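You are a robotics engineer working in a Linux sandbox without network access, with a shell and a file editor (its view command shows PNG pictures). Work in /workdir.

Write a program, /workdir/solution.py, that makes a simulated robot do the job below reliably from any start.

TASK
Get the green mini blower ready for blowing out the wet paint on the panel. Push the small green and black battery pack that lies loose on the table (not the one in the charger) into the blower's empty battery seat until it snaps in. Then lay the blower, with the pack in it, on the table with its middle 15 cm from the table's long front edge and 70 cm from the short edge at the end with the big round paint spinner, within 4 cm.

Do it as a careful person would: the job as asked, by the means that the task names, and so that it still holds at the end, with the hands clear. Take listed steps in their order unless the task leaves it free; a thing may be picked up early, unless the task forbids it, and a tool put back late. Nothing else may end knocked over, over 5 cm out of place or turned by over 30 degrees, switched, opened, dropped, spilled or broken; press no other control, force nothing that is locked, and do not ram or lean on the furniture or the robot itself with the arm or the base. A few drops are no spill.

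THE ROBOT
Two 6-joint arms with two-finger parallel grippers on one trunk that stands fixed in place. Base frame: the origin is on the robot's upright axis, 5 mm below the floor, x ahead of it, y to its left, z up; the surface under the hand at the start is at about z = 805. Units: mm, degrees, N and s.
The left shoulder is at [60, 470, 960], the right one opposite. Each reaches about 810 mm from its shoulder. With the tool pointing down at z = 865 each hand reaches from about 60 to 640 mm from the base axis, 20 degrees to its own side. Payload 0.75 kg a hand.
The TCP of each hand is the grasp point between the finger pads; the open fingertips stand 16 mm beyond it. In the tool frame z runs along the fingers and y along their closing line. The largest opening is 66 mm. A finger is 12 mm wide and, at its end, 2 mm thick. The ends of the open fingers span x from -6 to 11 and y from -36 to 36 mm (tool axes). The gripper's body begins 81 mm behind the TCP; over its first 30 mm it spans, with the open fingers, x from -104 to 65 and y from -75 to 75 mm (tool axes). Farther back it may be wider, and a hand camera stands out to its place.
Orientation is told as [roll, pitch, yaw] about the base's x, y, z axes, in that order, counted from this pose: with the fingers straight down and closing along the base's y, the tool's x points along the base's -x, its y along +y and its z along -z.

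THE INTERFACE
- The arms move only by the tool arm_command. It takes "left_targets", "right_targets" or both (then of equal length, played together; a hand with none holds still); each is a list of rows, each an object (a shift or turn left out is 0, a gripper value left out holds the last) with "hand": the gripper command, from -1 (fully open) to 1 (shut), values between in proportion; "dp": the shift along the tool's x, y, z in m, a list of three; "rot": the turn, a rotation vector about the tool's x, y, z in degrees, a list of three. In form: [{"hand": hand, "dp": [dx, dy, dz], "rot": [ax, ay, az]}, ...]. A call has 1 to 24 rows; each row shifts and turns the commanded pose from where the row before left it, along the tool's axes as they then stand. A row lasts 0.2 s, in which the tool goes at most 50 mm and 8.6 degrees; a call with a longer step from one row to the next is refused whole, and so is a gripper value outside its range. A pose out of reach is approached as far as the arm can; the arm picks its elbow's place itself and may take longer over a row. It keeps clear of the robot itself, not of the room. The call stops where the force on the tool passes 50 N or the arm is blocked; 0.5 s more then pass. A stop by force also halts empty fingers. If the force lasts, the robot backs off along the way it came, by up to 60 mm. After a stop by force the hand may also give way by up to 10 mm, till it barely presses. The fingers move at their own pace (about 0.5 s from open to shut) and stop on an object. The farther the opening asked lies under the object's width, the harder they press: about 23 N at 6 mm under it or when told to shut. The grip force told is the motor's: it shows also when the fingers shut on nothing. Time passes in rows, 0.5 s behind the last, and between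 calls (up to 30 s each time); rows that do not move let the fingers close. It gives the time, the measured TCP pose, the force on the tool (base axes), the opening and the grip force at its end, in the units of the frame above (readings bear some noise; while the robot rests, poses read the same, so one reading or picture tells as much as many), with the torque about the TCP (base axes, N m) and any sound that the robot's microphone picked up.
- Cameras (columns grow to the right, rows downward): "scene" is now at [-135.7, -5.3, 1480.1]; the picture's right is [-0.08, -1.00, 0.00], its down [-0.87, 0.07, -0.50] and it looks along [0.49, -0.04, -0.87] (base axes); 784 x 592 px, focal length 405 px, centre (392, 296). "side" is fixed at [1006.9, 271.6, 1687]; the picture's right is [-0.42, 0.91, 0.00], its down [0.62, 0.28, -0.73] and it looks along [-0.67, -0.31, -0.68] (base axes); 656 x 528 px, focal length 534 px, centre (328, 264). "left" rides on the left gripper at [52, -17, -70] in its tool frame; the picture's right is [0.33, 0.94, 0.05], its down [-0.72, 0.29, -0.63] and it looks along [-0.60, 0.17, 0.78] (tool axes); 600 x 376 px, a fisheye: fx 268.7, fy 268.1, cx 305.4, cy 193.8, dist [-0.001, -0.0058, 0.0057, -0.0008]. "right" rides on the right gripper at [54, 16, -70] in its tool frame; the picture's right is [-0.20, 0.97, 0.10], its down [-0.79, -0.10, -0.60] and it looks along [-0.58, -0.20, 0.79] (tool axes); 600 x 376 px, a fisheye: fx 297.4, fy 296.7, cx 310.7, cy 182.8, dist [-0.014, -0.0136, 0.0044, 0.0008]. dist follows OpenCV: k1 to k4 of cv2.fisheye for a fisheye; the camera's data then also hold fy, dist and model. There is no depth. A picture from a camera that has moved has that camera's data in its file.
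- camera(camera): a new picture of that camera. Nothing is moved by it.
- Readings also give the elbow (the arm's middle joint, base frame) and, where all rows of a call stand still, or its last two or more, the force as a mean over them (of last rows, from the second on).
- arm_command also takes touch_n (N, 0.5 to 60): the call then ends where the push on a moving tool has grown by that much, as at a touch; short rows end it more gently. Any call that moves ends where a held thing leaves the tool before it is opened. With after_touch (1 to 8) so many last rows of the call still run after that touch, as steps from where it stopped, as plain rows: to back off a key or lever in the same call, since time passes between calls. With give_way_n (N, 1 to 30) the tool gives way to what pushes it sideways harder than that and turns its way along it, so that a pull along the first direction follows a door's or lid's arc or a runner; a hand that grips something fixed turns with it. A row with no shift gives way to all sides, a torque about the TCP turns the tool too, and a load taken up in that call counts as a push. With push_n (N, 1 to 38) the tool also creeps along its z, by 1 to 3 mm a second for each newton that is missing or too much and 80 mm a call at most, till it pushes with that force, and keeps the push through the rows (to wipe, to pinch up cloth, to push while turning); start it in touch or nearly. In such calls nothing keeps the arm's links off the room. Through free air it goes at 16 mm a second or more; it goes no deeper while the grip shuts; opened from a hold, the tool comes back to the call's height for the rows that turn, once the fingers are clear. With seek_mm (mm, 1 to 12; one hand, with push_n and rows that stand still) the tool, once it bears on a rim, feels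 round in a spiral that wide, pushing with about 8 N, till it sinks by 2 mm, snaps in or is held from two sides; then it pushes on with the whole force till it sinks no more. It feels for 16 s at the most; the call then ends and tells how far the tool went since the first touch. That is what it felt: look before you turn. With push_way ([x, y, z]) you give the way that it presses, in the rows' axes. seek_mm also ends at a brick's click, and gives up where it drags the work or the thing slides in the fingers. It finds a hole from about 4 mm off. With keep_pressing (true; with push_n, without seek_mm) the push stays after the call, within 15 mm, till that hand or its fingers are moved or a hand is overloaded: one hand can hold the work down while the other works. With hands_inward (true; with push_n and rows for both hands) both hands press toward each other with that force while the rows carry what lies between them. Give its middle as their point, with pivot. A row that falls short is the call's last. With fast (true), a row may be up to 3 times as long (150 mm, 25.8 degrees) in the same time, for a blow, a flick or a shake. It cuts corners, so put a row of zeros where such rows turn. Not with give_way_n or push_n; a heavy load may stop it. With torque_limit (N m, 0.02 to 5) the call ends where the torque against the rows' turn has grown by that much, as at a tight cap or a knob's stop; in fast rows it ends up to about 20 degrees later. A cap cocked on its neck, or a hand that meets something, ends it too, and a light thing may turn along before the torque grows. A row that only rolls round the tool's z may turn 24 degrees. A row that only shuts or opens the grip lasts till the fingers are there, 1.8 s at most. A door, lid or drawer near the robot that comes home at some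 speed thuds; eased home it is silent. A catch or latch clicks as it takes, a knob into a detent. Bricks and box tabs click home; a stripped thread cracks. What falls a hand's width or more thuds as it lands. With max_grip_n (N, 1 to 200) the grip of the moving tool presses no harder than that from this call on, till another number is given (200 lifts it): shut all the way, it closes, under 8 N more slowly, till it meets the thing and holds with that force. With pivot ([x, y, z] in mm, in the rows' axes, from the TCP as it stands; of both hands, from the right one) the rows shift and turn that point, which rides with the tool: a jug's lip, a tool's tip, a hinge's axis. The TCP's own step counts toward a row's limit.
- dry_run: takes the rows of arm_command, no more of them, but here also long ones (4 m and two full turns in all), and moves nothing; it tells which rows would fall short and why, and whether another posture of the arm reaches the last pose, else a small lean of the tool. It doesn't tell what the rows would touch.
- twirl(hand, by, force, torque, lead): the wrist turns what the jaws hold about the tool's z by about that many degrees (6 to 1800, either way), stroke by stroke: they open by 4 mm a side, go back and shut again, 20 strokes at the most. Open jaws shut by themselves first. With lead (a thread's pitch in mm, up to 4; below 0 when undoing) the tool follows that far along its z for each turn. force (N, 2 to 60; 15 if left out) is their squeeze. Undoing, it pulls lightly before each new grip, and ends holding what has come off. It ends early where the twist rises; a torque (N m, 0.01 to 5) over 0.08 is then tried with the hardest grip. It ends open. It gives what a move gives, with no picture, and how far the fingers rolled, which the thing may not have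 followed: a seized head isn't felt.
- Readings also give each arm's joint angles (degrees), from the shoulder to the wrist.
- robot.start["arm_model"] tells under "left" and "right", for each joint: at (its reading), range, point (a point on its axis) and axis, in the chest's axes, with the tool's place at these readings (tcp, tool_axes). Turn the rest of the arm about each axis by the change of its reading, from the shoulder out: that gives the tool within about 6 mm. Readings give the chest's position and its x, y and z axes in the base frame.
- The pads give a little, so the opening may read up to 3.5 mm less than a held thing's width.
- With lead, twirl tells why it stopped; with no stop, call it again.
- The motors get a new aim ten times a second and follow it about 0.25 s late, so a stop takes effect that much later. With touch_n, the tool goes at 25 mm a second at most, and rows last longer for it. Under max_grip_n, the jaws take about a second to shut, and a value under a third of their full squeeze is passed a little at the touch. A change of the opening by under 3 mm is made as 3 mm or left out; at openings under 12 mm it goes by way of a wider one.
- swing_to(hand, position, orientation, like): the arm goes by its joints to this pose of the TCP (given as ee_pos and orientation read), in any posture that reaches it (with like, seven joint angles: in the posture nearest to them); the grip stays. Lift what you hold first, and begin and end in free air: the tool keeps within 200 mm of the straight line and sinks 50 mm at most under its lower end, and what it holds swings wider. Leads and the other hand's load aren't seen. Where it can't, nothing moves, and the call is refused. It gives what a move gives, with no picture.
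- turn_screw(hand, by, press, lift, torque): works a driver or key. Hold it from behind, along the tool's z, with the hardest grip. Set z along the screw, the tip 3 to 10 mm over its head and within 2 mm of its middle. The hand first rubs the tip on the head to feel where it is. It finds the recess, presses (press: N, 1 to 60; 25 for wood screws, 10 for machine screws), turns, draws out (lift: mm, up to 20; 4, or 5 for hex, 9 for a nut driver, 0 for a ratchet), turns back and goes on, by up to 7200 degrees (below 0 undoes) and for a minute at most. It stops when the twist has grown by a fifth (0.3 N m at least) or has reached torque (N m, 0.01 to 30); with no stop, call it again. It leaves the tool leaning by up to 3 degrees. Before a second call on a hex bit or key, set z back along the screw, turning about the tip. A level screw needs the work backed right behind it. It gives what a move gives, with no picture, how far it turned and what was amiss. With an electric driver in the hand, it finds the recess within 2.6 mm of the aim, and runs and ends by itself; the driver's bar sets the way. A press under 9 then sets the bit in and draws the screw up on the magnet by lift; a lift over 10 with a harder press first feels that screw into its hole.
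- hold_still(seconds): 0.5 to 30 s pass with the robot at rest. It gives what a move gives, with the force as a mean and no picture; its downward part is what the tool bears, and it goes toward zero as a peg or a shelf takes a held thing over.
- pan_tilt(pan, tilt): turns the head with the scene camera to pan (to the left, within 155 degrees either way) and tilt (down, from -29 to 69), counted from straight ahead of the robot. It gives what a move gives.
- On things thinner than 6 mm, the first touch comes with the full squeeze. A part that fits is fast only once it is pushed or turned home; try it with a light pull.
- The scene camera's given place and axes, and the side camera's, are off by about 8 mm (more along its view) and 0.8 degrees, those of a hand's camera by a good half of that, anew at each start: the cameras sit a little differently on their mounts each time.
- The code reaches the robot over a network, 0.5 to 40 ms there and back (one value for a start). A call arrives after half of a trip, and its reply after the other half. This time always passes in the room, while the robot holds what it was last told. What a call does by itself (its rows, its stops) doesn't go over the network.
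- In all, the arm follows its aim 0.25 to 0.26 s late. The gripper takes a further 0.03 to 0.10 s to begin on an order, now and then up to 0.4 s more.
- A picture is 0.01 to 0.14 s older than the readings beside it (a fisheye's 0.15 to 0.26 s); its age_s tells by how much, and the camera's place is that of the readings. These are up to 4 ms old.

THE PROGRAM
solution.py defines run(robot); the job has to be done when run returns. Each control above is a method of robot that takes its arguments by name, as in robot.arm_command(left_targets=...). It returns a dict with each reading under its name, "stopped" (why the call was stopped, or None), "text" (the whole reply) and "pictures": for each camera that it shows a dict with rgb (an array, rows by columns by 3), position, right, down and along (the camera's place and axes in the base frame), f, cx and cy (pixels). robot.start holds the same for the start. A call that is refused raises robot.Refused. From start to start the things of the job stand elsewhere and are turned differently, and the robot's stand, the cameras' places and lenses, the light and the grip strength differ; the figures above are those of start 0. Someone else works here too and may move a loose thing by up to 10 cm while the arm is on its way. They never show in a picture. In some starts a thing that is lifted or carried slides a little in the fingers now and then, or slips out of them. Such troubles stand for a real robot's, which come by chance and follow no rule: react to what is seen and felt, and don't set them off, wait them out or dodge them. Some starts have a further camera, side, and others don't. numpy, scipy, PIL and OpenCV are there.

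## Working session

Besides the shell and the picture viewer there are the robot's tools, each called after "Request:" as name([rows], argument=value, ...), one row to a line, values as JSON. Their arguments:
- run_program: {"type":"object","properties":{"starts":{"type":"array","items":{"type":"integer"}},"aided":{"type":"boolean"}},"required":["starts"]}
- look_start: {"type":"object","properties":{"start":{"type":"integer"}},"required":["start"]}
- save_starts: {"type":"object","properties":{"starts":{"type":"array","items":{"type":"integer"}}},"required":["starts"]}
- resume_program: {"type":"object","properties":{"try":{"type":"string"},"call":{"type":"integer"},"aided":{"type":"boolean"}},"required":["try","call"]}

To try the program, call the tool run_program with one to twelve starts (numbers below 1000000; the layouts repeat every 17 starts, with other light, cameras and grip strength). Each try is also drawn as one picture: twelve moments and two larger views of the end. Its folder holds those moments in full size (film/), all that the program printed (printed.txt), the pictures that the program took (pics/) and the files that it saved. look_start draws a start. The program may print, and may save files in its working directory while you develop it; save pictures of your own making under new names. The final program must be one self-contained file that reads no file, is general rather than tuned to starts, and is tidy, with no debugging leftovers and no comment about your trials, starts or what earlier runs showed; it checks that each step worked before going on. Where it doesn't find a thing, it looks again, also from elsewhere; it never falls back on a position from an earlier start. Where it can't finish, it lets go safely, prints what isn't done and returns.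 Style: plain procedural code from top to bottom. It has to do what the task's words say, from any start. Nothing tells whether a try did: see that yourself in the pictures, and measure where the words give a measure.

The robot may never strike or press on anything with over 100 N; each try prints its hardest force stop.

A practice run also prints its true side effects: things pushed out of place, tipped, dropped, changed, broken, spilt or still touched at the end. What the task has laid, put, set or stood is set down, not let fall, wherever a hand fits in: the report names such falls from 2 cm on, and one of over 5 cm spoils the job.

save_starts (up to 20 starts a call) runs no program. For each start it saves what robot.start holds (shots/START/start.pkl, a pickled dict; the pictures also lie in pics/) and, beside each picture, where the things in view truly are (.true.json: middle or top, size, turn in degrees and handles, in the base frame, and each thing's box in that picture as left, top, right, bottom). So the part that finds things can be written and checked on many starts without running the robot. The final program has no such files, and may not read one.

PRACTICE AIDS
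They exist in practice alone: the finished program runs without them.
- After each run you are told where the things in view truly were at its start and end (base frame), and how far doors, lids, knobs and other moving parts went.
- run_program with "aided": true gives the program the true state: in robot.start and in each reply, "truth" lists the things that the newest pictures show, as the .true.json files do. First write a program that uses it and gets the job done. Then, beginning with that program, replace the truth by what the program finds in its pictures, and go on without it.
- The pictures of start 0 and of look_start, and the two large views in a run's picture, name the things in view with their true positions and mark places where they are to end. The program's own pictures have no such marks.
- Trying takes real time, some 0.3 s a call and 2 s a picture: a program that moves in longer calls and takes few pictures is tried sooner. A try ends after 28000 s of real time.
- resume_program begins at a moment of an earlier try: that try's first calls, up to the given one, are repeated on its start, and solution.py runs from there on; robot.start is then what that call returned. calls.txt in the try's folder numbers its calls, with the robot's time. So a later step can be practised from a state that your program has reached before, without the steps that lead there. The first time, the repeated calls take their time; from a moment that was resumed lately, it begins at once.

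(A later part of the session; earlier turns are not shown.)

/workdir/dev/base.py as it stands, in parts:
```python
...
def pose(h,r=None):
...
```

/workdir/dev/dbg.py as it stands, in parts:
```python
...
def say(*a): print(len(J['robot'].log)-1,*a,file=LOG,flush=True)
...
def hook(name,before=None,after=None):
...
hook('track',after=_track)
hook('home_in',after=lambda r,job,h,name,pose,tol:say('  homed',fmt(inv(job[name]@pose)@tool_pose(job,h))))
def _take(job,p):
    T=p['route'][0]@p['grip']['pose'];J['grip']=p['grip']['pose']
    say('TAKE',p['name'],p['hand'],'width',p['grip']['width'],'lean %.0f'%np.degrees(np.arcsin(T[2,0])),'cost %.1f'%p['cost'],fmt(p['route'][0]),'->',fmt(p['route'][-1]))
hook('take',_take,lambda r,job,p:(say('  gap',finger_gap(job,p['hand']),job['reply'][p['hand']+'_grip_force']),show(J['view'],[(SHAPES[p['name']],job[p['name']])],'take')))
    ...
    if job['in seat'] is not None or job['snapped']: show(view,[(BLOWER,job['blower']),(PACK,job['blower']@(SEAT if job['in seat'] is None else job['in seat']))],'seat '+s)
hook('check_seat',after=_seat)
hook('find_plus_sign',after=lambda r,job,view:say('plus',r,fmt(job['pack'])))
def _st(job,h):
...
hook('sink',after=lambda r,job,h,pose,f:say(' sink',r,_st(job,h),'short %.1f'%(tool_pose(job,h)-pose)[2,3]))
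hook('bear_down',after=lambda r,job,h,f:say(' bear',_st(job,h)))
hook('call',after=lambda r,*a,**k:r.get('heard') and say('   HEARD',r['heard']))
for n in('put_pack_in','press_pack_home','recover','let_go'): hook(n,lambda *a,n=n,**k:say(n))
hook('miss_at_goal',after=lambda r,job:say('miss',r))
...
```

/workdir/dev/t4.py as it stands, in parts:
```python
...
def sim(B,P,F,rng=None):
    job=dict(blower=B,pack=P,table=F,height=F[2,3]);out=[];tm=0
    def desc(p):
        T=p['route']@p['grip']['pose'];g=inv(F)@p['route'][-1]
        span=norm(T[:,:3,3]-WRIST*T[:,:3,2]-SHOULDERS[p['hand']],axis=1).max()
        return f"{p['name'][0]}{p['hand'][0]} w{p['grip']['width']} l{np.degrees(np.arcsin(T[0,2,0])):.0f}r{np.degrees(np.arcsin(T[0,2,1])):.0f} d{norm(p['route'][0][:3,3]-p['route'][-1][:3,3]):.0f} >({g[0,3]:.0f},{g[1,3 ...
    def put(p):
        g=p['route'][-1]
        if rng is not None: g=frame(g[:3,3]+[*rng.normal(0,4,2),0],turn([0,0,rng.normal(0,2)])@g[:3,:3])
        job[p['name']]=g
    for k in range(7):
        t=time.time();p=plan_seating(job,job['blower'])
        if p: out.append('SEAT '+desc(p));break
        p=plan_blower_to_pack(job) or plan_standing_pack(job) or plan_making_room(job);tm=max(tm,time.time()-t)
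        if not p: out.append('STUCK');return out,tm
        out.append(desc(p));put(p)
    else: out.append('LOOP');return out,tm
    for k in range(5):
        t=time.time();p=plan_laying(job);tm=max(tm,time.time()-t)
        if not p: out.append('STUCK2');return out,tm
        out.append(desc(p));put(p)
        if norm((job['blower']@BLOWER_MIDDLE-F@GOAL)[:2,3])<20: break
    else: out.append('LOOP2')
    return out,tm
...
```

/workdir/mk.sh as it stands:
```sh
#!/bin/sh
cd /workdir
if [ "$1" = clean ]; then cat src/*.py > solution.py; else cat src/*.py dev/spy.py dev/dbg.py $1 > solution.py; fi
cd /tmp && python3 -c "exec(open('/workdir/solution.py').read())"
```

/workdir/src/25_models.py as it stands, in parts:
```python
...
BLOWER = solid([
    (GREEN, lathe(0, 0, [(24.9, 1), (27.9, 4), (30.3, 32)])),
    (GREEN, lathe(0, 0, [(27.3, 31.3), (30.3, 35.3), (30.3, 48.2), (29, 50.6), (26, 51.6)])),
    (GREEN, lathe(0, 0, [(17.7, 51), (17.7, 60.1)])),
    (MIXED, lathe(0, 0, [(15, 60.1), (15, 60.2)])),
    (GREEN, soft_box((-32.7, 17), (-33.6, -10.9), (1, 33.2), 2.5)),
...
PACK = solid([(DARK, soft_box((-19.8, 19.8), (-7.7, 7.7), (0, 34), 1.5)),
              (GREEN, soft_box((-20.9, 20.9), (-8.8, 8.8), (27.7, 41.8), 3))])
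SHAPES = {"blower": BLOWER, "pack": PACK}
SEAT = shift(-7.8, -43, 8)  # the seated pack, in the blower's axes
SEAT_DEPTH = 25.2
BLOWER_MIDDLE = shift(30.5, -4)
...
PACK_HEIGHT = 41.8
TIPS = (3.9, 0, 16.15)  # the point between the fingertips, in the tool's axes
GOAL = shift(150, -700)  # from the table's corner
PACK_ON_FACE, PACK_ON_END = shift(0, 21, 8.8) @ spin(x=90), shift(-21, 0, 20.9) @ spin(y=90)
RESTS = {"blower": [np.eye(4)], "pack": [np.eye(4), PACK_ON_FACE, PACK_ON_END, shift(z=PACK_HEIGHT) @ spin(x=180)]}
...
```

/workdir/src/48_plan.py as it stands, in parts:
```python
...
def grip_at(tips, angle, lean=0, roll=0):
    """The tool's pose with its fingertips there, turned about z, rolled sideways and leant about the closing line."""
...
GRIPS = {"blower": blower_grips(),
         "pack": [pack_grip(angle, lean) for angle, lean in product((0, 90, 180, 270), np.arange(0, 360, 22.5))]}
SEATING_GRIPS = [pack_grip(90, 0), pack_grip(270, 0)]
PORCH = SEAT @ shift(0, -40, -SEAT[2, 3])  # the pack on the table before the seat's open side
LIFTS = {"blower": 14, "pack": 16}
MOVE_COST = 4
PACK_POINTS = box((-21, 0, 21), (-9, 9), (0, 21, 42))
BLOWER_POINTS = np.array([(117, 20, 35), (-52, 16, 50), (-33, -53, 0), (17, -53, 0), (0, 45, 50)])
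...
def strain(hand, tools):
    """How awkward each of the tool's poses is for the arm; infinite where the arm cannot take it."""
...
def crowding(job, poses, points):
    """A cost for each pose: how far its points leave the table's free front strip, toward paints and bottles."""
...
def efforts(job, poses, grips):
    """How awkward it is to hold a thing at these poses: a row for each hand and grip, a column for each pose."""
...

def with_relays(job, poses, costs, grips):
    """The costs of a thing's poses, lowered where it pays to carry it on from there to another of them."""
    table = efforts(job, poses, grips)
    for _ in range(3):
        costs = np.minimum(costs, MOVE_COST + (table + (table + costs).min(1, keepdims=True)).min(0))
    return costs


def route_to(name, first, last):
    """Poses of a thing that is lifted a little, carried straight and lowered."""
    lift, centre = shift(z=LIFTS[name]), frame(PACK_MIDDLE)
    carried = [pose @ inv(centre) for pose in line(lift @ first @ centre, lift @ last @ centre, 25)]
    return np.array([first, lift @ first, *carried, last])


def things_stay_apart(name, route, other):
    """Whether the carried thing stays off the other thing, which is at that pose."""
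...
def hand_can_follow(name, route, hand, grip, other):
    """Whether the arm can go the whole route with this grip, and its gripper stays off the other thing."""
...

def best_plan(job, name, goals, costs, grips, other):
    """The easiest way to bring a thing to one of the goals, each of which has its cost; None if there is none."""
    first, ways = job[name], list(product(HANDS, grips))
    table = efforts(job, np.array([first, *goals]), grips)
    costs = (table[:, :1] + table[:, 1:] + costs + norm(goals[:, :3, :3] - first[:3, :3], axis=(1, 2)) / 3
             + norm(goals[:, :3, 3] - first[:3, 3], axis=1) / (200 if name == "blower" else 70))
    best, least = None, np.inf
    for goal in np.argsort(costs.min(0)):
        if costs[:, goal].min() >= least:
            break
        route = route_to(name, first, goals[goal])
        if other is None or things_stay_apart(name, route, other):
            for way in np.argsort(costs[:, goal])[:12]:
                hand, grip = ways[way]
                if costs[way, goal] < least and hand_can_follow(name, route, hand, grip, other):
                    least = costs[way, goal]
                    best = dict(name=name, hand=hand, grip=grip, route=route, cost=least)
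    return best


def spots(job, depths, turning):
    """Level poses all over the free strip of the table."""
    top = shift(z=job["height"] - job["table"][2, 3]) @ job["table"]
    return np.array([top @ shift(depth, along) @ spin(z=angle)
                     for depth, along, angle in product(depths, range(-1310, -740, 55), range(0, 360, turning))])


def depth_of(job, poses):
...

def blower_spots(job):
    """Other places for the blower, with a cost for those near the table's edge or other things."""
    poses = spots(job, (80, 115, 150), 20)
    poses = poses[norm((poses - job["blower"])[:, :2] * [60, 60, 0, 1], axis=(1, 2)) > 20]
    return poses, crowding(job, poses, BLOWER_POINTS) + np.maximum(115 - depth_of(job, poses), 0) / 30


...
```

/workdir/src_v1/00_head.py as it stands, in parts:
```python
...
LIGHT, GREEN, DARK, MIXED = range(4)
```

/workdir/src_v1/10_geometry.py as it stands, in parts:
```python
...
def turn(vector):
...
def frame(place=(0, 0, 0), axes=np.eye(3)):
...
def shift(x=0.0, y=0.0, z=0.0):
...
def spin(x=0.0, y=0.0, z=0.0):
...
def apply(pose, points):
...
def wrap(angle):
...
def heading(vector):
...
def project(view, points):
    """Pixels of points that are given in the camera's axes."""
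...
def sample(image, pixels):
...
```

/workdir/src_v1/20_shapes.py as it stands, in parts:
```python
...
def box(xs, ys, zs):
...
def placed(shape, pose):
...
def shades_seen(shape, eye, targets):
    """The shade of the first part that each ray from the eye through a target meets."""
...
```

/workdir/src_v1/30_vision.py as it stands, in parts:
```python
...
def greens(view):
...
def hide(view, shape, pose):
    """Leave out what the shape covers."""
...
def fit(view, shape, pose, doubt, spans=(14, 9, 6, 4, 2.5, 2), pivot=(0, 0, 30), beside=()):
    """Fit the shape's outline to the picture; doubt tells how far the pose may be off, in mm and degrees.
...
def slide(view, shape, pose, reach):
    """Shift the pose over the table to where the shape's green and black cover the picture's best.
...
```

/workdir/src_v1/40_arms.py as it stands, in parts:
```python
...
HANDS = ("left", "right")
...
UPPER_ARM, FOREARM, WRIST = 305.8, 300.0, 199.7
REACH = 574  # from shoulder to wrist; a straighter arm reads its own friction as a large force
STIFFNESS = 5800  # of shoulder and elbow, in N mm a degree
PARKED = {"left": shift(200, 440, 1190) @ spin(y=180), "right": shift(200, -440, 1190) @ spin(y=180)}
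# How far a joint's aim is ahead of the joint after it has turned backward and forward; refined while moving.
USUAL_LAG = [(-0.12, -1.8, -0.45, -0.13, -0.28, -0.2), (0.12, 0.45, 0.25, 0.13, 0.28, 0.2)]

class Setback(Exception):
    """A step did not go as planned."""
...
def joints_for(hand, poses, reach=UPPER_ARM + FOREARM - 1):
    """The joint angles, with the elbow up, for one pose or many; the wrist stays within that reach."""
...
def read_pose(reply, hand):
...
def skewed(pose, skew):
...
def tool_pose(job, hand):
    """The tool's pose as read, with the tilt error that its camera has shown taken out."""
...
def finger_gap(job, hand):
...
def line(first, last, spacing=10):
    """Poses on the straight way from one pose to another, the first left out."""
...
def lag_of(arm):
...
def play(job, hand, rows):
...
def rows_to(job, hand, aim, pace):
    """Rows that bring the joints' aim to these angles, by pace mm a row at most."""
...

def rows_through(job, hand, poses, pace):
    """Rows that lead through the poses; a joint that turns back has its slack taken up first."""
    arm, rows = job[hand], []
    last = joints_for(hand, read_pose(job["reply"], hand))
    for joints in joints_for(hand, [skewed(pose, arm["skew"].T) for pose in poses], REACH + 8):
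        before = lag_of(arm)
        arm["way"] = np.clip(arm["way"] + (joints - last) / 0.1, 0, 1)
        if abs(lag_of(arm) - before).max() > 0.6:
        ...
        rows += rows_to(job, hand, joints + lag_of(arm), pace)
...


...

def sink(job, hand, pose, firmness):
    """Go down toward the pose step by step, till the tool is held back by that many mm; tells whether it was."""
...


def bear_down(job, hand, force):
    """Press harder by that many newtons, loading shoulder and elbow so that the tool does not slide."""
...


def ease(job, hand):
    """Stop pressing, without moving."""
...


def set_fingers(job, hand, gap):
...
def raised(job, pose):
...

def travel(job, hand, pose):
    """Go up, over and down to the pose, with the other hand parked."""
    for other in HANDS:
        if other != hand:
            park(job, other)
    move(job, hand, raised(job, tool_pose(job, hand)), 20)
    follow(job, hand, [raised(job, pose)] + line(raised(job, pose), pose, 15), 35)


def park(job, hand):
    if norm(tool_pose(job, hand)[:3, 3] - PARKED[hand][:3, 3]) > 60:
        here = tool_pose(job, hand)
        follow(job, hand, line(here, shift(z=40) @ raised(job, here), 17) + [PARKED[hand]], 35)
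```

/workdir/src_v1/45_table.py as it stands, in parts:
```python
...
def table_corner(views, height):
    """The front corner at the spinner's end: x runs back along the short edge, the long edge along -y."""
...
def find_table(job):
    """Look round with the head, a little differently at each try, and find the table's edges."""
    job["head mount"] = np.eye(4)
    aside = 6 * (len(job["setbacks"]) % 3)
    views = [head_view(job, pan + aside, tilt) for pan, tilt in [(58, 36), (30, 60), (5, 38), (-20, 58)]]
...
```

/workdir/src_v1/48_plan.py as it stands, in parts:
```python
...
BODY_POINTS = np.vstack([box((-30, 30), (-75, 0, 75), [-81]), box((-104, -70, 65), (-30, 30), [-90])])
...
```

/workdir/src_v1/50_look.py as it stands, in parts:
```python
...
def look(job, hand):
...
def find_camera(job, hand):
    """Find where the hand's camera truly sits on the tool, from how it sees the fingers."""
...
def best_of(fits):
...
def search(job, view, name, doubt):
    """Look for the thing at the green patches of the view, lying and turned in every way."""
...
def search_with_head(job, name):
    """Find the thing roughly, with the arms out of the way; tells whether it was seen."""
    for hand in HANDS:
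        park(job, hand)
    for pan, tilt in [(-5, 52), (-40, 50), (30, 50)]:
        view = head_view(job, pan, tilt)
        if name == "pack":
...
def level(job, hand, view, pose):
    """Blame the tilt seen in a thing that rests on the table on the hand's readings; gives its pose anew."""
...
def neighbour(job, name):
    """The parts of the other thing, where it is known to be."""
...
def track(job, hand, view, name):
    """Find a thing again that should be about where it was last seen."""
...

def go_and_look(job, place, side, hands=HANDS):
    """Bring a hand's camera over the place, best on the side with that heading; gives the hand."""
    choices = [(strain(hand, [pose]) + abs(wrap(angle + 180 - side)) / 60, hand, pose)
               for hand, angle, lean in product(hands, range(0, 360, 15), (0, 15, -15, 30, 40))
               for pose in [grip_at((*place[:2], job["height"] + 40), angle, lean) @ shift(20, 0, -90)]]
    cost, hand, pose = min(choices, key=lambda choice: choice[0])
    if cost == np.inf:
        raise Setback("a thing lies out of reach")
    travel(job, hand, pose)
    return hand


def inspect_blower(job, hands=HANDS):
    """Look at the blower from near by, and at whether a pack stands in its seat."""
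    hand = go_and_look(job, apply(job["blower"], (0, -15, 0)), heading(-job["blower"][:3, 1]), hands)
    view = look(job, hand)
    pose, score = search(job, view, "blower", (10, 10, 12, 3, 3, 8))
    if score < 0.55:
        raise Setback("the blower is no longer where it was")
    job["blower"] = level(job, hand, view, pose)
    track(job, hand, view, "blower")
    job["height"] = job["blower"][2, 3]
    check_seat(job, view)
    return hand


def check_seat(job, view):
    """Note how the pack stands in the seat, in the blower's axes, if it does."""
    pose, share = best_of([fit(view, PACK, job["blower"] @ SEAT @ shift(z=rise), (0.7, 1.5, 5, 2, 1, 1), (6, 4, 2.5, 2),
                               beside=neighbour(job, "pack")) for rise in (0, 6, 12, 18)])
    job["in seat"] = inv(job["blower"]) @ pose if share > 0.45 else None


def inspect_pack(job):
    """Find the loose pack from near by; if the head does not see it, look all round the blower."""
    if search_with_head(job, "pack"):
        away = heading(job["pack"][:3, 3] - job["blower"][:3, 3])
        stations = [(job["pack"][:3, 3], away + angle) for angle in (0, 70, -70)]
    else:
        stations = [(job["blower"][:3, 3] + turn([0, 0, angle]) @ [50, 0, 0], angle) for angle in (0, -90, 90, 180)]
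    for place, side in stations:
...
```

```bash
cd /workdir && python3 - <<'E'
p='/workdir/src/48_plan.py';s=open(p).read()
a=s.index('def with_relays');b=s.index('def route_to')
s=s[:a]+s[b:]
a=s.index('def best_plan');b=s.index('def spots')
s=s[:a]+'''def best_move(job, task, first, costs):
    """The easiest move from a pose to one of the task's poses, each of which has its cost."""
    name, goals, other, ways = task["name"], task["poses"], task["other"], list(product(HANDS, task["grips"]))
    costs = (efforts(job, np.array([first]), task["grips"]) + task["efforts"] + costs
             + norm(goals[:, :3, :3] - first[:3, :3], axis=(1, 2)) / 3
             + norm(goals[:, :3, 3] - first[:3, 3], axis=1) / (200 if name == "blower" else 90))
    best = NO_PLAN
    for goal in np.argsort(costs.min(0))[:80]:
        if costs[:, goal].min() >= best["cost"]:
            break
        route = route_to(name, first, goals[goal])
        if other is None or things_stay_apart(name, route, other):
            for way in np.argsort(costs[:, goal])[:8]:
                hand, grip = ways[way]
                if costs[way, goal] < best["cost"] and hand_can_follow(name, route, hand, grip, other):
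                    best = dict(name=name, hand=hand, grip=grip, route=route, goal=goal, cost=costs[way, goal])
    return best


def cheapest(*plans):
    return min(NO_PLAN, *plans, key=lambda plan: plan["cost"])


def best_chain(job, task, first, costs, relays=2):
    """The first move of the easiest chain of moves, with so many new grips on the way at most."""
    best = best_move(job, task, first, costs)
    hopes = np.full(len(costs), np.inf)
    for _ in range(relays):
        onward = (task["efforts"] + np.minimum(costs, hopes)).min(1, keepdims=True)
        hopes = RELAY_COST + (task["efforts"] + onward).min(0)
    for _ in range(4 * relays):
        plan = best_move(job, task, first, hopes)
        if plan["cost"] >= best["cost"] - 0.5:
            break
        rest = RELAY_COST + best_chain(job, task, plan["route"][-1], costs, relays - 1)["cost"]
        best = cheapest(best, dict(plan, cost=plan["cost"] - hopes[plan["goal"]] + rest))
        hopes[plan["goal"]] = np.inf
    return best


def task_for(job, name, poses, grips, other):
    """The poses to which a thing may be brought, with the effort of each; the table's edge is shunned."""
    risks = np.maximum(115 - depth_of(job, poses), 0) / (40 if name == "blower" else 12)
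    risks += crowding(job, poses, BLOWER_POINTS if name == "blower" else PACK_POINTS)
    return dict(name=name, poses=poses, grips=grips, other=other, efforts=efforts(job, poses, grips) + risks)


'''+s[b:]
a=s.index('def blower_spots')
s=s[:a]+'''def apart(poses, pose):
    return norm((poses - pose)[..., :2, 3], axis=-1)


def blower_spots(job):
    poses = spots(job, (80, 115, 150))
    return poses[norm((poses - job["blower"])[:, :2] * [60, 60, 0, 1], axis=(1, 2)) > 20]


def plan_seating(job, blower):
    """A way to bring the standing pack before the seat and on into it, with the blower at that pose."""
    if job["pack"][2, 2] < 0.9 or not 60 < depth_of(job, blower @ PORCH) < 250:
        return NO_PLAN
    task = task_for(job, "pack", np.array([blower @ PORCH]), SEATING_GRIPS, blower)
    return best_move(job, task, job["pack"], 2 * efforts(job, np.array([blower @ SEAT @ shift(z=15)]), SEATING_GRIPS))


def plan_blower_to_pack(job):
    """A move that brings the seat toward a place where the pack can be put in."""
    task = task_for(job, "blower", blower_spots(job), GRIPS["blower"], job["pack"])
    return best_chain(job, task, job["blower"], np.array([plan_seating(job, pose)["cost"] for pose in task["poses"]]))


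def plan_standing_pack(job):
    """A move that brings the pack toward standing upright, within easy reach and off the blower."""
    standing = spots(job, (110, 160))
    standing = standing[apart(standing, job["blower"] @ BLOWER_MIDDLE) > 130]
    standing = standing[apart(standing, job["pack"]) > 40 * job["pack"][2, 2]]
    rests = [*RESTS["pack"], PACK_ON_FACE @ spin(z=180), PACK_ON_END @ spin(z=180)]
    task = task_for(job, "pack", np.vstack([standing @ rest for rest in rests]), GRIPS["pack"], job["blower"])
    costs = np.full(len(task["poses"]), np.inf)
    costs[:len(standing)] = 2 * efforts(job, standing, SEATING_GRIPS).min(0)
    return best_chain(job, task, job["pack"], costs)


def plan_making_room(job):
    """A move that takes the blower away from a pack that cannot be got at."""
    task = task_for(job, "blower", blower_spots(job), GRIPS["blower"], job["pack"])
    room = apart(task["poses"] @ BLOWER_MIDDLE, job["pack"])
    return best_move(job, task, job["blower"], np.maximum(220 - room, 0) / 8)


def plan_laying(job):
    """A move that brings the blower to its place, or to where the other hand can take it on."""
    goal = shift(z=job["height"] - job["table"][2, 3]) @ job["table"] @ GOAL
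    ends = [goal @ spin(z=angle) @ inv(BLOWER_MIDDLE) for angle in range(0, 360, 10)]
    task = task_for(job, "blower", np.vstack([ends, blower_spots(job)]), GRIPS["blower"], None)
    return best_chain(job, task, job["blower"], np.where(np.arange(len(task["poses"])) < len(ends), 0, np.inf))


def first_plan(job, *planners):
    for planner in planners:
        plan = planner(job)
        if plan["cost"] < np.inf:
            return plan
    raise Setback("no safe way is found to move the blower or the pack")


'''
s=s.replace("MOVE_COST = 4\n","RELAY_COST = 4\nNO_PLAN = dict(cost=np.inf)\n").replace("def spots(job, depths, turning):","def spots(job, depths):").replace("range(0, 360, turning)","range(0, 360, 20)")
open(p,'w').write(s)
p='/workdir/dev/t4.py';s=open(p).read()
s=s.replace("if p: out","if p['cost']<np.inf: out").replace("""p=plan_blower_to_pack(job) or plan_standing_pack(job) or plan_making_room(job);tm=max(tm,time.time()-t)
        if not p: out.append('STUCK');return out,tm""","""try: p=first_plan(job,plan_blower_to_pack,plan_standing_pack,plan_making_room);tm=max(tm,time.time()-t)
        except Setback: out.append('STUCK');return out,tm""").replace("if not p: out","if p['cost']==np.inf: out")
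open(p,'w').write(s)
E
python3 dev/t4.py
```

```text
0 1.6 br w35 l0 d16 >(115,-980,20) s498 | SEAT pr w40 l0 d42 >(136,-1061,20) s443 | br w49 l40 d289 >(121,-691,-10) s533
1 1.3 br w49 l-30 d164 >(115,-980,0) s547 | SEAT pr w40 l0 d50 >(107,-1063,0) s522 | br w49 l-10 d115 >(80,-870,-40) s547 | bl w35 l30 d194 >(126,-681,-30) s546
2 1.6 bl w35 l10 d75 >(115,-870,20) s551 | SEAT pr w40 l0 d164 >(136,-951,20) s480 | bl w35 l-10 d163 >(120,-707,20) s538
3 1.3 bl w18 l-15 d120 >(80,-980,60) s555 | SEAT pr w40 l0 d77 >(148,-1028,60) s550 | bl w18 l0r20 d258 >(146,-730,90) s523
4 1.7 br w35 l0 d88 >(115,-980,20) s507 | SEAT pr w40 l0 d55 >(136,-1061,20) s388 | br w35 l30 d259 >(127,-721,50) s549
5 1.4 br w35 l10 d88 >(80,-980,40) s561 | SEAT pr w40 l0 d55 >(127,-1049,40) s468 | bl w18 l0r20 d258 >(146,-730,90) s505
6 1.6 br w35 l10 d88 >(115,-980,20) s528 | SEAT pr w40 l0 d49 >(136,-1061,20) s432 | br w49 l30 d289 >(121,-691,-10) s543
7 1.7 br w35 l10 d108 >(115,-980,40) s535 | SEAT pr w40 l0 d64 >(162,-1049,40) s439 | br w35 l40 d259 >(127,-721,50) s544
8 1.6 br w35 l-20 d158 >(115,-980,20) s545 | SEAT pr w40 l0 d46 >(136,-1061,20) s422 | br w49 l40 d284 >(119,-696,0) s534
9 1.5 br w35 l0 d72 >(115,-980,20) s561 | SEAT pr w40 l0 d35 >(136,-1061,20) s447 | br w49 l40 d289 >(121,-691,-10) s543
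10 1.4 br w35 l40 d82 >(80,-980,20) s540 | SEAT pr w40 l0 d51 >(101,-1061,20) s558 | br w49 l-20 d55 >(80,-925,-60) s535 | bl w35 l30 d248 >(126,-681,-30) s549
11 1.4 bl w18 l0r20 d68 >(115,-980,20) s528 | SEAT pr w40 l0 d29 >(136,-1061,20) s513 | bl w18 l0r20 d251 >(146,-730,90) s528
12 1.5 br w35 l0 d40 >(115,-980,20) s551 | SEAT pr w40 l0 d48 >(136,-1061,20) s471 | bl w18 l0r20 d251 >(146,-731,90) s566
13 1.5 br w35 l0 d27 >(115,-980,20) s511 | SEAT pr w40 l0 d36 >(136,-1061,20) s440 | bl w18 l0r20 d251 >(146,-730,90) s566
14 1.6 br w49 l-20 d201 >(115,-980,20) s553 | SEAT pr w40 l0 d54 >(136,-1061,20) s433 | br w49 l30 d289 >(121,-691,-10) s538
15 1.4 bl w18 l0r20 d67 >(115,-925,40) s538 | SEAT pr w40 l0 d108 >(162,-994,40) s503 | bl w18 l0r20 d197 >(146,-730,90) s538
16 1.8 bl w35 l0 d111 >(80,-925,20) s530 | SEAT pr w40 l0 d109 >(101,-1006,20) s534 | bl w35 l0 d222 >(120,-707,20) s534
```

```bash
cd /workdir && python3 - <<'E'
p='/workdir/src/40_arms.py';s=open(p).read()
s=s.replace("""# How far a joint's aim is ahead of the joint after it has turned backward and forward; refined while moving.
USUAL_LAG = [(-0.12, -1.8, -0.45, -0.13, -0.28, -0.2), (0.12, 0.45, 0.25, 0.13, 0.28, 0.2)]""",
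"""# How far a joint's aim is ahead of the joint after it has turned backward and forward; refined while moving.
USUAL_LAG = np.array([(-0.1, -1.7, -0.35, -0.2, -0.4, -0.2), (0.18, 0.42, 0.45, 0.15, 0.2, 0.2)])""")
a=s.index('def rows_through');b=s.index('def sink')
s=s[:a]+'''def joints_to_read(job, hand, poses):
    """The joint readings at which the tool truly has these poses."""
    return joints_for(hand, [skewed(pose, job[hand]["skew"].T) for pose in poses], REACH + 6)


def rows_through(job, hand, poses, pace):
    """Rows that lead through the poses; a joint that turns back has its slack taken up first."""
    arm, rows = job[hand], []
    last = joints_for(hand, read_pose(job["reply"], hand))
    for joints in joints_to_read(job, hand, poses):
        before = lag_of(arm)
        arm["way"] = np.clip(arm["way"] + (joints - last) / 0.1, 0, 1)
        if abs(lag_of(arm) - before).max() > 0.6:
            rows += rows_to(job, hand, arm["aim"] + lag_of(arm) - before, 30)
        rows += rows_to(job, hand, joints + lag_of(arm), pace)
        last = joints
    return rows


def follow(job, hand, poses, pace):
    play(job, hand, rows_through(job, hand, poses, pace) + [{}, {}])


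def move(job, hand, *poses, pace=10):
    """Move straight from pose to pose in free air, and learn from where the arm comes to rest."""
    arm, corners = job[hand], [tool_pose(job, hand), *poses]
    follow(job, hand, [pose for a, b in zip(corners, poses) for pose in line(a, b, 0.85 * pace)], pace)
    surprise = wrap(arm["aim"] - joints_for(hand, read_pose(job["reply"], hand)) - lag_of(arm))
    arm["lag"] = np.clip(arm["lag"] + 0.6 * surprise * [1 - arm["way"], arm["way"]], USUAL_LAG - 1.2, USUAL_LAG + 1.2)


'''+s[b:]
a=s.index('def bear_down');b=s.index('def ease')
s=s[:a]+'''def bear_down(job, hand, pose, force):
    """Press down over the pose with about that many newtons, loading the joints so that the tool does not slide."""
    joints = joints_to_read(job, hand, [shift(z=tool_pose(job, hand)[2, 3] - pose[2, 3]) @ pose])[0]
    lever = FOREARM * np.sin(np.radians(joints[1] + joints[2]))
    levers = np.array([0, lever + UPPER_ARM * np.sin(np.radians(joints[1])), lever, 0, 0, 0])
    play(job, hand, rows_to(job, hand, joints + lag_of(job[hand]) + force * levers / STIFFNESS, 3))


'''+s[b:]
a=s.index('def travel')
s=s[:a]+'''def travel(job, hand, pose):
    """Go up, over and down to the pose, with the other hand parked."""
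    for other in HANDS:
        if other != hand:
            park(job, other)
    here, above = tool_pose(job, hand), raised(job, pose)
    job[hand]["lag"] = (job[hand]["lag"] + USUAL_LAG) / 2
    follow(job, hand, [*line(here, raised(job, here), 17), above, *line(above, pose, 15)], 35)


def park(job, hand):
    here = tool_pose(job, hand)
    if norm(here[:3, 3] - PARKED[hand][:3, 3]) > 60:
        follow(job, hand, [*line(here, shift(z=40) @ raised(job, here), 17), PARKED[hand]], 35)


'''
open(p,'w').write(s)

p='/workdir/src/50_look.py';s=open(p).read()
a=s.index('def go_and_look');b=s.index('def inspect_pack')
s=s[:a]+'''def go_and_look(job, place, side, hands=HANDS):
    """Bring a hand's camera over the place, best well toward the side with that heading; gives the hand."""
    tools = np.array([grip_at((*place[:2], job["height"] + 40), angle, lean) @ shift(20, 0, -90)
                      for angle, lean in product(range(0, 360, 15), (0, 15, -15, 30, -30, 40))])
    choices = []
    for hand in hands:
        aside = ((tools @ job[hand]["mount"])[:, :3, 3] - place) @ turn([0, 0, side])[:, 0]
        costs = strain(hand, tools) + crowding(job, tools, BODY_POINTS) + abs(aside - 80) / 40
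        choices.append((costs.min(), hand, costs.argmin()))
    cost, hand, best = min(choices)
    if cost == np.inf:
        raise Setback("a thing lies out of reach")
    travel(job, hand, tools[best])
    return hand


def inspect_blower(job, hands=HANDS):
    """Look at the blower from near by, and at whether a pack stands in its seat; gives the hand that looked."""
    hand = go_and_look(job, apply(job["blower"], (0, -30, 0)), heading(-job["blower"][:3, 1]), hands)
    view = look(job, hand)
    pose, score = search(job, view, "blower", (10, 10, 12, 3, 3, 8))
    if score < 0.55:
        raise Setback("the blower is no longer where it was")
    job["blower"] = level(job, hand, view, pose)
    check_seat(job, view)
    track(job, hand, view, "blower")
    job["height"] = job["blower"][2, 3]
    return hand


def agreement(view, parts, points):
    """The share of the points at which the picture has the shade that these parts would give it."""
    pixels = project(view, apply(inv(view["pose"]), points))[None]
    green, bright, free = [sample(np.float32(layer), pixels)[0] for layer in (greens(view), view["bright"], view["free"])]
    shown = np.select([green > 0.5, bright < 0.45], [GREEN, DARK], LIGHT)
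    return np.mean((shown == shades_seen(parts, view["pose"][:3, 3], points)) & (free > 0.99))


def check_seat(job, view):
    """Note how the pack stands in the seat, in the blower's axes, if it does."""
    blower = placed(BLOWER, job["blower"])
    points = box(np.arange(-18, 19, 2), (-7, 7), np.arange(1, 42, 2))
    found = []
    for rise in (0, 6, 12, 18):
        pose, share = fit(view, PACK, job["blower"] @ SEAT @ shift(z=rise), (0.7, 1.5, 5, 2, 1, 1), (6, 4, 2.5, 2),
                          beside=blower)
        full, empty = [agreement(view, blower + pack, apply(pose, points)) for pack in (placed(PACK, pose), [])]
        found.append((pose, share * full * (full > empty + 0.08)))
    pose, score = best_of(found)
    job["in seat"] = inv(job["blower"]) @ pose if score > 0.25 else None


'''+s[b:]
open(p,'w').write(s)
E
cat > src/60_steps.py <<'E'
# ---------------------------------------------------------------- the steps of the job

def off_by(job, hand, pose):
    """How far the fingertips are from where that pose has them."""
    return norm(apply(tool_pose(job, hand), TIPS) - apply(pose, TIPS))


def home_in(job, hand, name, pose, tolerance, tries=5):
    """Bring the tool to a pose that is given in the thing's axes, looking at the thing after every move."""
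    for _ in range(tries):
        move(job, hand, job[name] @ pose)
        track(job, hand, look(job, hand), name)
        if off_by(job, hand, job[name] @ pose) < tolerance:
            return
    if off_by(job, hand, job[name] @ pose) > 2 * tolerance:
        raise Setback(f"the {hand} hand does not come to rest at the {name}")


def take(job, plan):
    name, hand, grip = plan["name"], plan["hand"], plan["grip"]
    travel(job, hand, job[name] @ grip["pose"] @ shift(z=-85))
    track(job, hand, look(job, hand), name)
    home_in(job, hand, name, grip["pose"] @ shift(z=-38), 5)
    if apart(job[name], plan["route"][0]) > 25:
        raise Setback(f"the {name} has been moved")
    set_fingers(job, hand, grip["opening"])
    home_in(job, hand, name, grip["pose"] @ shift(z=-15), 2)
    home_in(job, hand, name, grip["pose"], 2.2, tries=2)
    set_fingers(job, hand, 0)
    if abs(finger_gap(job, hand) - grip["width"]) > 5:
        raise Setback(f"the fingers missed the {name}")
    job["held"] = dict(name=name, hand=hand, pose=inv(tool_pose(job, hand)) @ job[name], opening=grip["opening"],
                       way_back=[])


def held_pose(job):
    return tool_pose(job, job["held"]["hand"]) @ job["held"]["pose"]


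def check_hold(job):
    """See how the held thing sits in the fingers now; gives the view."""
    held = job["held"]
    view = look(job, held["hand"])
    for drop in (0, 5, 10, 15):
        start = shift(z=-drop) @ held_pose(job)
        job[held["name"]] = start
        pose, share = fit(view, SHAPES[held["name"]], start, (3, 3, 4, 4, 4, 2),
                          pivot=apply(inv(held["pose"]), TIPS), beside=neighbour(job, held["name"]))
        if share > 0.6:
            held["pose"] = inv(tool_pose(job, held["hand"])) @ pose
            return view
    raise Setback(f"the {held['name']} has shifted in the fingers")


def bring(job, *poses, pace=10):
    """Move the held thing through these poses and see that it is still held; gives the view."""
    move(job, job["held"]["hand"], *(np.array(poses) @ inv(job["held"]["pose"])), pace=pace)
    return check_hold(job)


def carry(job, plan):
    """Take the thing, lift it a little and bring it over the end of its route; gives that end."""
    take(job, plan)
    route = frame(job[plan["name"]][:3, 3] - plan["route"][0][:3, 3]) @ plan["route"]
    for stage in [route[1:2], *np.array_split(route[2:-1], (len(route) + 1) // 4)]:
        bring(job, *stage)
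    return route[-1]


def let_go(job):
    hand, opening = job["held"]["hand"], job["held"]["opening"]
    ease(job, hand)
    job["held"] = None
    set_fingers(job, hand, opening)
    move(job, hand, tool_pose(job, hand) @ shift(z=-38), pace=8)


def relocate(job, plan):
    """Carry a thing to the planned place and set it down there."""
    goal = carry(job, plan)
    if not sink(job, plan["hand"], shift(z=-25) @ goal @ inv(job["held"]["pose"]), 4):
        raise Setback(f"the {plan['name']} does not meet the table")
    let_go(job)
    set_fingers(job, plan["hand"], 66)


def put_pack_in(job, plan):
    """Bring the pack over the seat and lower it in, as far as the fingers allow."""
    hand = plan["hand"]
    carry(job, plan)
    beside_rim = job["blower"] @ PORCH @ shift(z=SEAT[2, 3] + SEAT_DEPTH + 8)
    bring(job, beside_rim)
    job["held"]["way_back"] = [tool_pose(job, hand)]
    for out, above, tolerance in [(8, 8, 5), (0.3, 3.5, 1.2)]:
        over = SEAT @ shift(0, -out, SEAT_DEPTH + above)
        for _ in range(6):
            view = bring(job, job["blower"] @ over, pace=6)
            hide(view, PACK, held_pose(job))
            track(job, hand, view, "blower")
            if apart(job["blower"] @ over, held_pose(job)) < tolerance:
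                break
    lowest = max(SEAT_DEPTH + 1 - apply(inv(job["held"]["pose"]), TIPS)[2], 0)
    for toward, above in [(0, SEAT_DEPTH - 3), (1, lowest)]:
        if sink(job, hand, job["blower"] @ SEAT @ shift(0, toward, above) @ inv(job["held"]["pose"]), 9):
            break
    if (inv(job["blower"] @ SEAT) @ held_pose(job))[2, 3] > SEAT_DEPTH - 4:
        raise Setback("the pack caught on the seat's rim")
    job["in seat"] = inv(job["blower"]) @ held_pose(job)
    let_go(job)


def press_pack_home(job, hand):
    """Push on the pack's top with the fingertips, harder and harder, until it snaps in."""
    ways = np.array([SEAT @ grip_at((0, 0, PACK_HEIGHT), angle, lean) for lean in (0, 20, -20) for angle in (90, -90)])
    tools = job["blower"] @ ways
    turning = norm((tools - tool_pose(job, hand))[:, :3, :3], axis=(1, 2))
    costs = strain(hand, shift(z=20) @ tools) + 100 * (1 + tools[:, 2, 2]) + turning
    if costs.min() == np.inf:
        raise Setback("the seat is out of reach")
    on_top = ways[costs.argmin()]
    if turning[costs.argmin()] > 0.3:
        travel(job, hand, shift(z=70) @ job["blower"] @ on_top)
        track(job, hand, look(job, hand), "blower")
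    home_in(job, hand, "blower", shift(z=(inv(SEAT) @ job["in seat"])[2, 3] + 10) @ on_top, 1.5)
    set_fingers(job, hand, 14)
    sink(job, hand, job["blower"] @ on_top, 4)
    for force in range(6, 55, 4):
        if job["snapped"] or job["reply"][hand + "_ft_force"][2] > 40:
            break
        bear_down(job, hand, job["blower"] @ shift(y=force / 20) @ on_top, force)
    ease(job, hand)
    move(job, hand, tool_pose(job, hand) @ shift(z=-25), pace=8)
    set_fingers(job, hand, 66)
    view = look(job, hand)
    track(job, hand, view, "blower")
    check_seat(job, view)
    if not job["snapped"]:
        raise Setback("the pack has not snapped in")


def recover(job):
    """After a setback: set down what is held, open the hands and lift them clear."""
    held = job["held"]
    if held and finger_gap(job, held["hand"]) > 8:
        here = tool_pose(job, held["hand"])
        for pose in held.pop("way_back", []):
            move(job, held["hand"], shift(z=pose[2, 3] - here[2, 3]) @ here, pose)
        sink(job, held["hand"], shift(z=-70) @ tool_pose(job, held["hand"]), 4)
        let_go(job)
    job["held"] = None
    for hand in HANDS:
        if tool_pose(job, hand)[2, 3] < job["height"] + 110:
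            ease(job, hand)
            set_fingers(job, hand, min(finger_gap(job, hand) + 6, 66))
            move(job, hand, tool_pose(job, hand) @ shift(z=-50), pace=8)
        if finger_gap(job, hand) < 64:
            set_fingers(job, hand, 66)


def miss_at_goal(job):
    job["table"] = table_corner(job["head views"], job["height"])
    return apart(job["blower"] @ BLOWER_MIDDLE, job["table"] @ GOAL)


def next_step(job):
    """Look how things stand and do what is due; tells whether the job is done."""
    for hand in HANDS:
        if "mount" not in job[hand]:
            find_camera(job, hand)
    if "table" not in job:
        find_table(job)
    if not search_with_head(job, "blower"):
        raise Setback("the blower is not to be seen")
    if job["snapped"] and miss_at_goal(job) > 20:
        relocate(job, first_plan(job, plan_laying))
        return False
    hand = inspect_blower(job)
    if job["in seat"] is None:
        inspect_pack(job)
        job["snapped"] = False
        plan = plan_seating(job, job["blower"])
        if plan is NO_PLAN:
            relocate(job, first_plan(job, plan_blower_to_pack, plan_standing_pack, plan_making_room))
            return False
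        hand = inspect_blower(job, [plan["hand"]])
        put_pack_in(job, plan)
    elif job["snapped"]:
        return True
    press_pack_home(job, hand)
    return False


def run(robot):
    job = {"robot": robot, "reply": robot.start, "height": 805.0, "snapped": False, "in seat": None, "held": None,
           "setbacks": []}
    for hand in HANDS:
        job[hand] = dict(lag=USUAL_LAG, way=np.full(6, 0.5), skew=np.eye(3),
                         aim=joints_for(hand, read_pose(robot.start, hand)))
    done = False
    for rounds_left in range(24, -3, -1):
        try:
            recover(job)
            if done or rounds_left <= 0:
                for hand in HANDS:
                    park(job, hand)
                break
            done = next_step(job)
        except (Setback, robot.Refused) as trouble:
            print("Setback:", trouble)
            job["setbacks"].append(str(trouble))
    if done:
        print("The pack is snapped in and the blower lies on its place.")
    elif job["snapped"]:
        print("Not done: the pack has snapped in, but the blower is not known to lie on its place.")
    else:
        print("Not done: the pack is not snapped in, and the blower has not been laid on its place.")
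E
python3 - <<'E'
p='/workdir/src/45_table.py';s=open(p).read()
s=s.replace('''    job["head mount"] = np.eye(4)
    aside''','''    for hand in HANDS:
        park(job, hand)
    job["head mount"] = np.eye(4)
    aside''')
open(p,'w').write(s)
p='/workdir/dev/dbg.py';s=open(p).read()
s=s.replace("after=lambda r,job,h,name,pose,tol:","after=lambda r,job,h,name,pose,tol,**k:").replace("hook('bear_down',after=lambda r,job,h,f:say(' bear',","hook('bear_down',after=lambda r,job,h,p,f:say(' bear',f,").replace("'recover','let_go'","'let_go'")
s=s.replace("'lean %.0f'%np.degrees(np.arcsin(T[2,0]))","'lean %.0f roll %.0f'%tuple(np.degrees(np.arcsin(T[2,:2])))")
s=s.replace("hook('check_seat',after=_seat)","hook('check_seat',after=_seat)\nhook('agreement',after=lambda r,*a:J['shares'].append(r))")
open(p,'w').write(s)
E
./mk.sh
```

```text
(no output)
```

Request:
run_program(starts=[10,12,14,15,20,25], aided=true)

```text
start 10: the program ran to its end; ended at 548 s after 387 calls; force stops 0; side effects: none; picture: runs/012_start10/film.png
truly, at the start (base frame, mm): mini blower middle [583.0, -15.0, 830.0], turned 27.0 degrees; pouring table front top [535.0, -12.0, 799.0], turned -97.0 degrees; battery pack middle [533.0, -180.0, 820.0], turned -40.0 degrees; blower switch middle [540.0, 12.0, 854.0], turned to 8.0 degrees (shut 8.0, open -8.0)
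truly, at the end (base frame, mm): mini blower middle [586.0, 200.0, 830.0], turned -37.0 degrees; pouring table front top [535.0, -12.0, 799.0], turned -97.0 degrees
truly, parts that move: blower switch turns from 8 (shut) to -8 (open) degrees: 8 at the start, 8 to 8 on the way, 8 at the end; blower impeller turns from 0 (shut) to 360 (open) degrees: -0 at the start, -0 to -0 on the way, -0 at the end; spinner speed dial turns from 0 (shut) to 180 (open) degrees: 0 at the start, 0 to 0 on the way, 0 at the end
Setback: stopped in row 5 (right hand): the held thing left the tool; the commanded pose is now the measured one
Setback: stopped in row 7 (right hand): the held thing left the tool; the commanded pose is now the measured one
Setback: the blower has shifted in the fingers
Setback: the blower has shifted in the fingers
Setback: the blower has shifted in the fingers
The pack is snapped in and the blower lies on its place.

start 12: the program ran to its end; ended at 321 s after 235 calls; force stops 0; side effects: none; picture: runs/012_start12/film.png
truly, at the start (base frame, mm): mini blower middle [384.0, -75.0, 840.0], turned -80.0 degrees; pouring table front top [383.0, -24.0, 810.0], turned -87.0 degrees; blower impeller middle [383.0, -44.0, 865.0], turned to -0.0 degrees (shut 0.0, open 360.0); battery pack middle [400.0, -211.0, 831.0], turned -74.0 degrees; blower switch middle [423.0, -42.0, 864.0], turned to 8.0 degrees (shut 8.0, open -8.0); crimson paint pot middle [633.0, -342.0, 834.0], turned -27.0 degrees
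truly, at the end (base frame, mm): mini blower middle [400.0, 192.0, 840.0], turned -28.0 degrees; pouring table front top [383.0, -24.0, 810.0], turned -87.0 degrees; blower switch middle [397.0, 243.0, 864.0], turned to 8.0 degrees (shut 8.0, open -8.0); blower impeller middle [375.0, 210.0, 865.0], turned to -0.0 degrees (shut 0.0, open 360.0)
truly, parts that move: blower impeller turns from 0 (shut) to 360 (open) degrees: -0 at the start, -0 to -0 on the way, -0 at the end; blower switch turns from 8 (shut) to -8 (open) degrees: 8 at the start, 8 to 8 on the way, 8 at the end; spinner speed dial turns from 0 (shut) to 180 (open) degrees: 0 at the start, 0 to 0 on the way, 0 at the end
Setback: the blower is no longer where it was
Setback: the pack caught on the seat's rim
The pack is snapped in and the blower lies on its place.

start 14: the program ran to its end; ended at 1231 s after 568 calls; force stops 0; side effects: none; picture: runs/012_start14/film.png
truly, at the start (base frame, mm): mini blower middle [438.0, 14.0, 822.0], turned -70.0 degrees; pouring table front top [391.0, -92.0, 791.0], turned -86.0 degrees; blower impeller middle [432.0, 44.0, 846.0], turned to 0.0 degrees (shut 0.0, open 360.0); blower switch middle [470.0, 54.0, 845.0], turned to 8.0 degrees (shut 8.0, open -8.0); battery pack middle [426.0, -283.0, 812.0], turned -57.0 degrees; bottle cap middle [640.0, -210.0, 976.0], turned 162.0 degrees; washing-up liquid bottle middle [640.0, -210.0, 888.0], turned 162.0 degrees
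truly, at the end (base frame, mm): mini blower middle [360.0, 84.0, 822.0], turned 43.0 degrees; pouring table front top [391.0, -92.0, 791.0], turned -86.0 degrees
truly, parts that move: blower impeller turns from 0 (shut) to 360 (open) degrees: 0 at the start, 0 to 0 on the way, -0 at the end; blower switch turns from 8 (shut) to -8 (open) degrees: 8 at the start, 8 to 8 on the way, 8 at the end; spinner speed dial turns from 0 (shut) to 180 (open) degrees: 0 at the start, 0 to 0 on the way, 0 at the end
Setback: the blower has been moved
Setback: no safe way is found to move the blower or the pack
Setback: no safe way is found to move the blower or the pack
Setback: no safe way is found to move the blower or the pack
Setback: no safe way is found to move the blower or the pack
Setback: the loose pack is not to be seen
Setback: no safe way is found to move the blower or the pack
Setback: no safe way is found to move the blower or the pack
Setback: no safe way is found to move the blower or the pack
Setback: no safe way is found to move the blower or the pack
Setback: no safe way is found to move the blower or the pack
Setback: no safe way is found to move the blower or the pack
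Setback: no safe way is found to move the blower or the pack
Setback: no safe way is found to move the blower or the pack
Setback: no safe way is found to move the blower or the pack
Setback: no safe way is found to move the blower or the pack
Setback: no safe way is found to move the blower or the pack
Setback: no safe way is found to move the blower or the pack
Setback: no safe way is found to move the blower or the pack
Setback: no safe way is found to move the blower or the pack
Not done: the pack is not snapped in, and the blower has not been laid on its place.

start 15: the program ran to its end; ended at 402 s after 272 calls; force stops 0; side effects: none; picture: runs/012_start15/film.png
truly, at the start (base frame, mm): mini blower middle [433.0, -1.0, 834.0], turned 85.0 degrees; pouring table front top [385.0, -69.0, 804.0], turned -86.0 degrees; blower switch middle [388.0, -24.0, 858.0], turned to 8.0 degrees (shut 8.0, open -8.0); battery pack middle [427.0, -247.0, 825.0], turned -49.0 degrees; bottle cap middle [593.0, 319.0, 986.0], turned -159.0 degrees; washing-up liquid bottle middle [593.0, 319.0, 898.0], turned -159.0 degrees
truly, at the end (base frame, mm): mini blower middle [398.0, 155.0, 834.0], turned 97.0 degrees; pouring table front top [385.0, -69.0, 804.0], turned -86.0 degrees
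truly, parts that move: blower switch turns from 8 (shut) to -8 (open) degrees: 8 at the start, 8 to 8 on the way, 8 at the end; blower impeller turns from 0 (shut) to 360 (open) degrees: -0 at the start, -0 to -0 on the way, 0 at the end; spinner speed dial turns from 0 (shut) to 180 (open) degrees: 0 at the start, 0 to 0 on the way, 0 at the end
Setback: the blower has been moved
Setback: the blower has shifted in the fingers
Setback: stopped in row 10 (right hand): the held thing left the tool; the commanded pose is now the measured one
The pack is snapped in and the blower lies on its place.

start 20: the program ran to its end; ended at 391 s after 275 calls; force stops 0; side effects: none; picture: runs/012_start20/film.png
truly, at the start (base frame, mm): mini blower middle [396.0, 56.0, 822.0], turned -172.0 degrees; pouring table front top [425.0, 7.0, 792.0], turned -84.0 degrees; blower switch middle [429.0, 17.0, 846.0], turned to 8.0 degrees (shut 8.0, open -8.0); blower impeller middle [427.0, 56.0, 847.0], turned to -0.0 degrees (shut 0.0, open 360.0); battery pack middle [466.0, -174.0, 813.0], turned -68.0 degrees; bottle cap middle [572.0, 448.0, 969.0], turned -105.0 degrees
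truly, at the end (base frame, mm): mini blower middle [434.0, 234.0, 822.0], turned 136.0 degrees; pouring table front top [425.0, 7.0, 792.0], turned -84.0 degrees; bottle cap middle [572.0, 448.0, 969.0], turned -105.0 degrees
truly, parts that move: blower switch turns from 8 (shut) to -8 (open) degrees: 8 at the start, 8 to 8 on the way, 8 at the end; blower impeller turns from 0 (shut) to 360 (open) degrees: -0 at the start, -0 to -0 on the way, 0 at the end; spinner speed dial turns from 0 (shut) to 180 (open) degrees: 0 at the start, 0 to 0 on the way, 0 at the end
Setback: the loose pack is not to be seen
The pack is snapped in and the blower lies on its place.

start 25: the program ran to its end; ended at 1383 s after 1055 calls; force stops 7, the hardest at 50 N; side effects: none; picture: runs/012_start25/film.png
truly, at the start (base frame, mm): mini blower middle [438.0, 31.0, 825.0], turned 22.0 degrees; pouring table front top [372.0, -68.0, 794.0], turned -92.0 degrees; blower switch middle [397.0, 62.0, 848.0], turned to 8.0 degrees (shut 8.0, open -8.0); blower impeller middle [408.0, 23.0, 849.0], turned to -0.0 degrees (shut 0.0, open 360.0); battery pack middle [369.0, -253.0, 815.0], turned -99.0 degrees
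truly, at the end (base frame, mm): mini blower middle [372.0, -109.0, 825.0], turned 74.0 degrees; pouring table front top [372.0, -68.0, 794.0], turned -92.0 degrees
truly, parts that move: blower switch turns from 8 (shut) to -8 (open) degrees: 8 at the start, 8 to 8 on the way, 8 at the end; blower impeller turns from 0 (shut) to 360 (open) degrees: -0 at the start, -0 to -0 on the way, -0 at the end; spinner speed dial turns from 0 (shut) to 180 (open) degrees: 0 at the start, 0 to 0 on the way, 0 at the end
Setback: the pack has shifted in the fingers
Setback: the blower has shifted in the fingers
Setback: stopped in row 2 (left hand): the force on the tool passed its limit at 50 N (the readings are from after the stop); the commanded pose is now the measured one
Setback: stopped in row 2 (left hand): the force on the tool passed its limit at 50 N (the readings are from after the stop); the commanded pose is now the measured one
Setback: stopped in row 2 (left hand): the force on the tool passed its limit at 50 N (the readings are from after the stop); the commanded pose is now the measured one
Setback: the pack has not snapped in
Setback: the pack has not snapped in
Setback: the pack has not snapped in
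Setback: the pack has not snapped in
Setback: the pack has not snapped in
Setback: the pack has not snapped in
Setback: stopped in row 2 (right hand): the force on the tool passed its limit at 50 N (the readings are from after the stop); the commanded pose is now the measured one
Setback: the pack has not snapped in
Setback: the pack has not snapped in
Setback: the pack has not snapped in
Setback: the pack has not snapped in
Setback: stopped in row 2 (right hand): the force on the tool passed its limit at 50 N (the readings are from after the stop); the commanded pose is now the measured one
Setback: stopped in row 2 (right hand): the force on the tool passed its limit at 50 N (the readings are from after the stop); the commanded pose is now the measured one
Setback: stopped in row 2 (right hand): the force on the tool passed its limit at 50 N (the readings are from after the stop); the commanded pose is now the measured one
Setback: the pack has not snapped in
Not done: the pack is not snapped in, and the blower has not been laid on its place.
```

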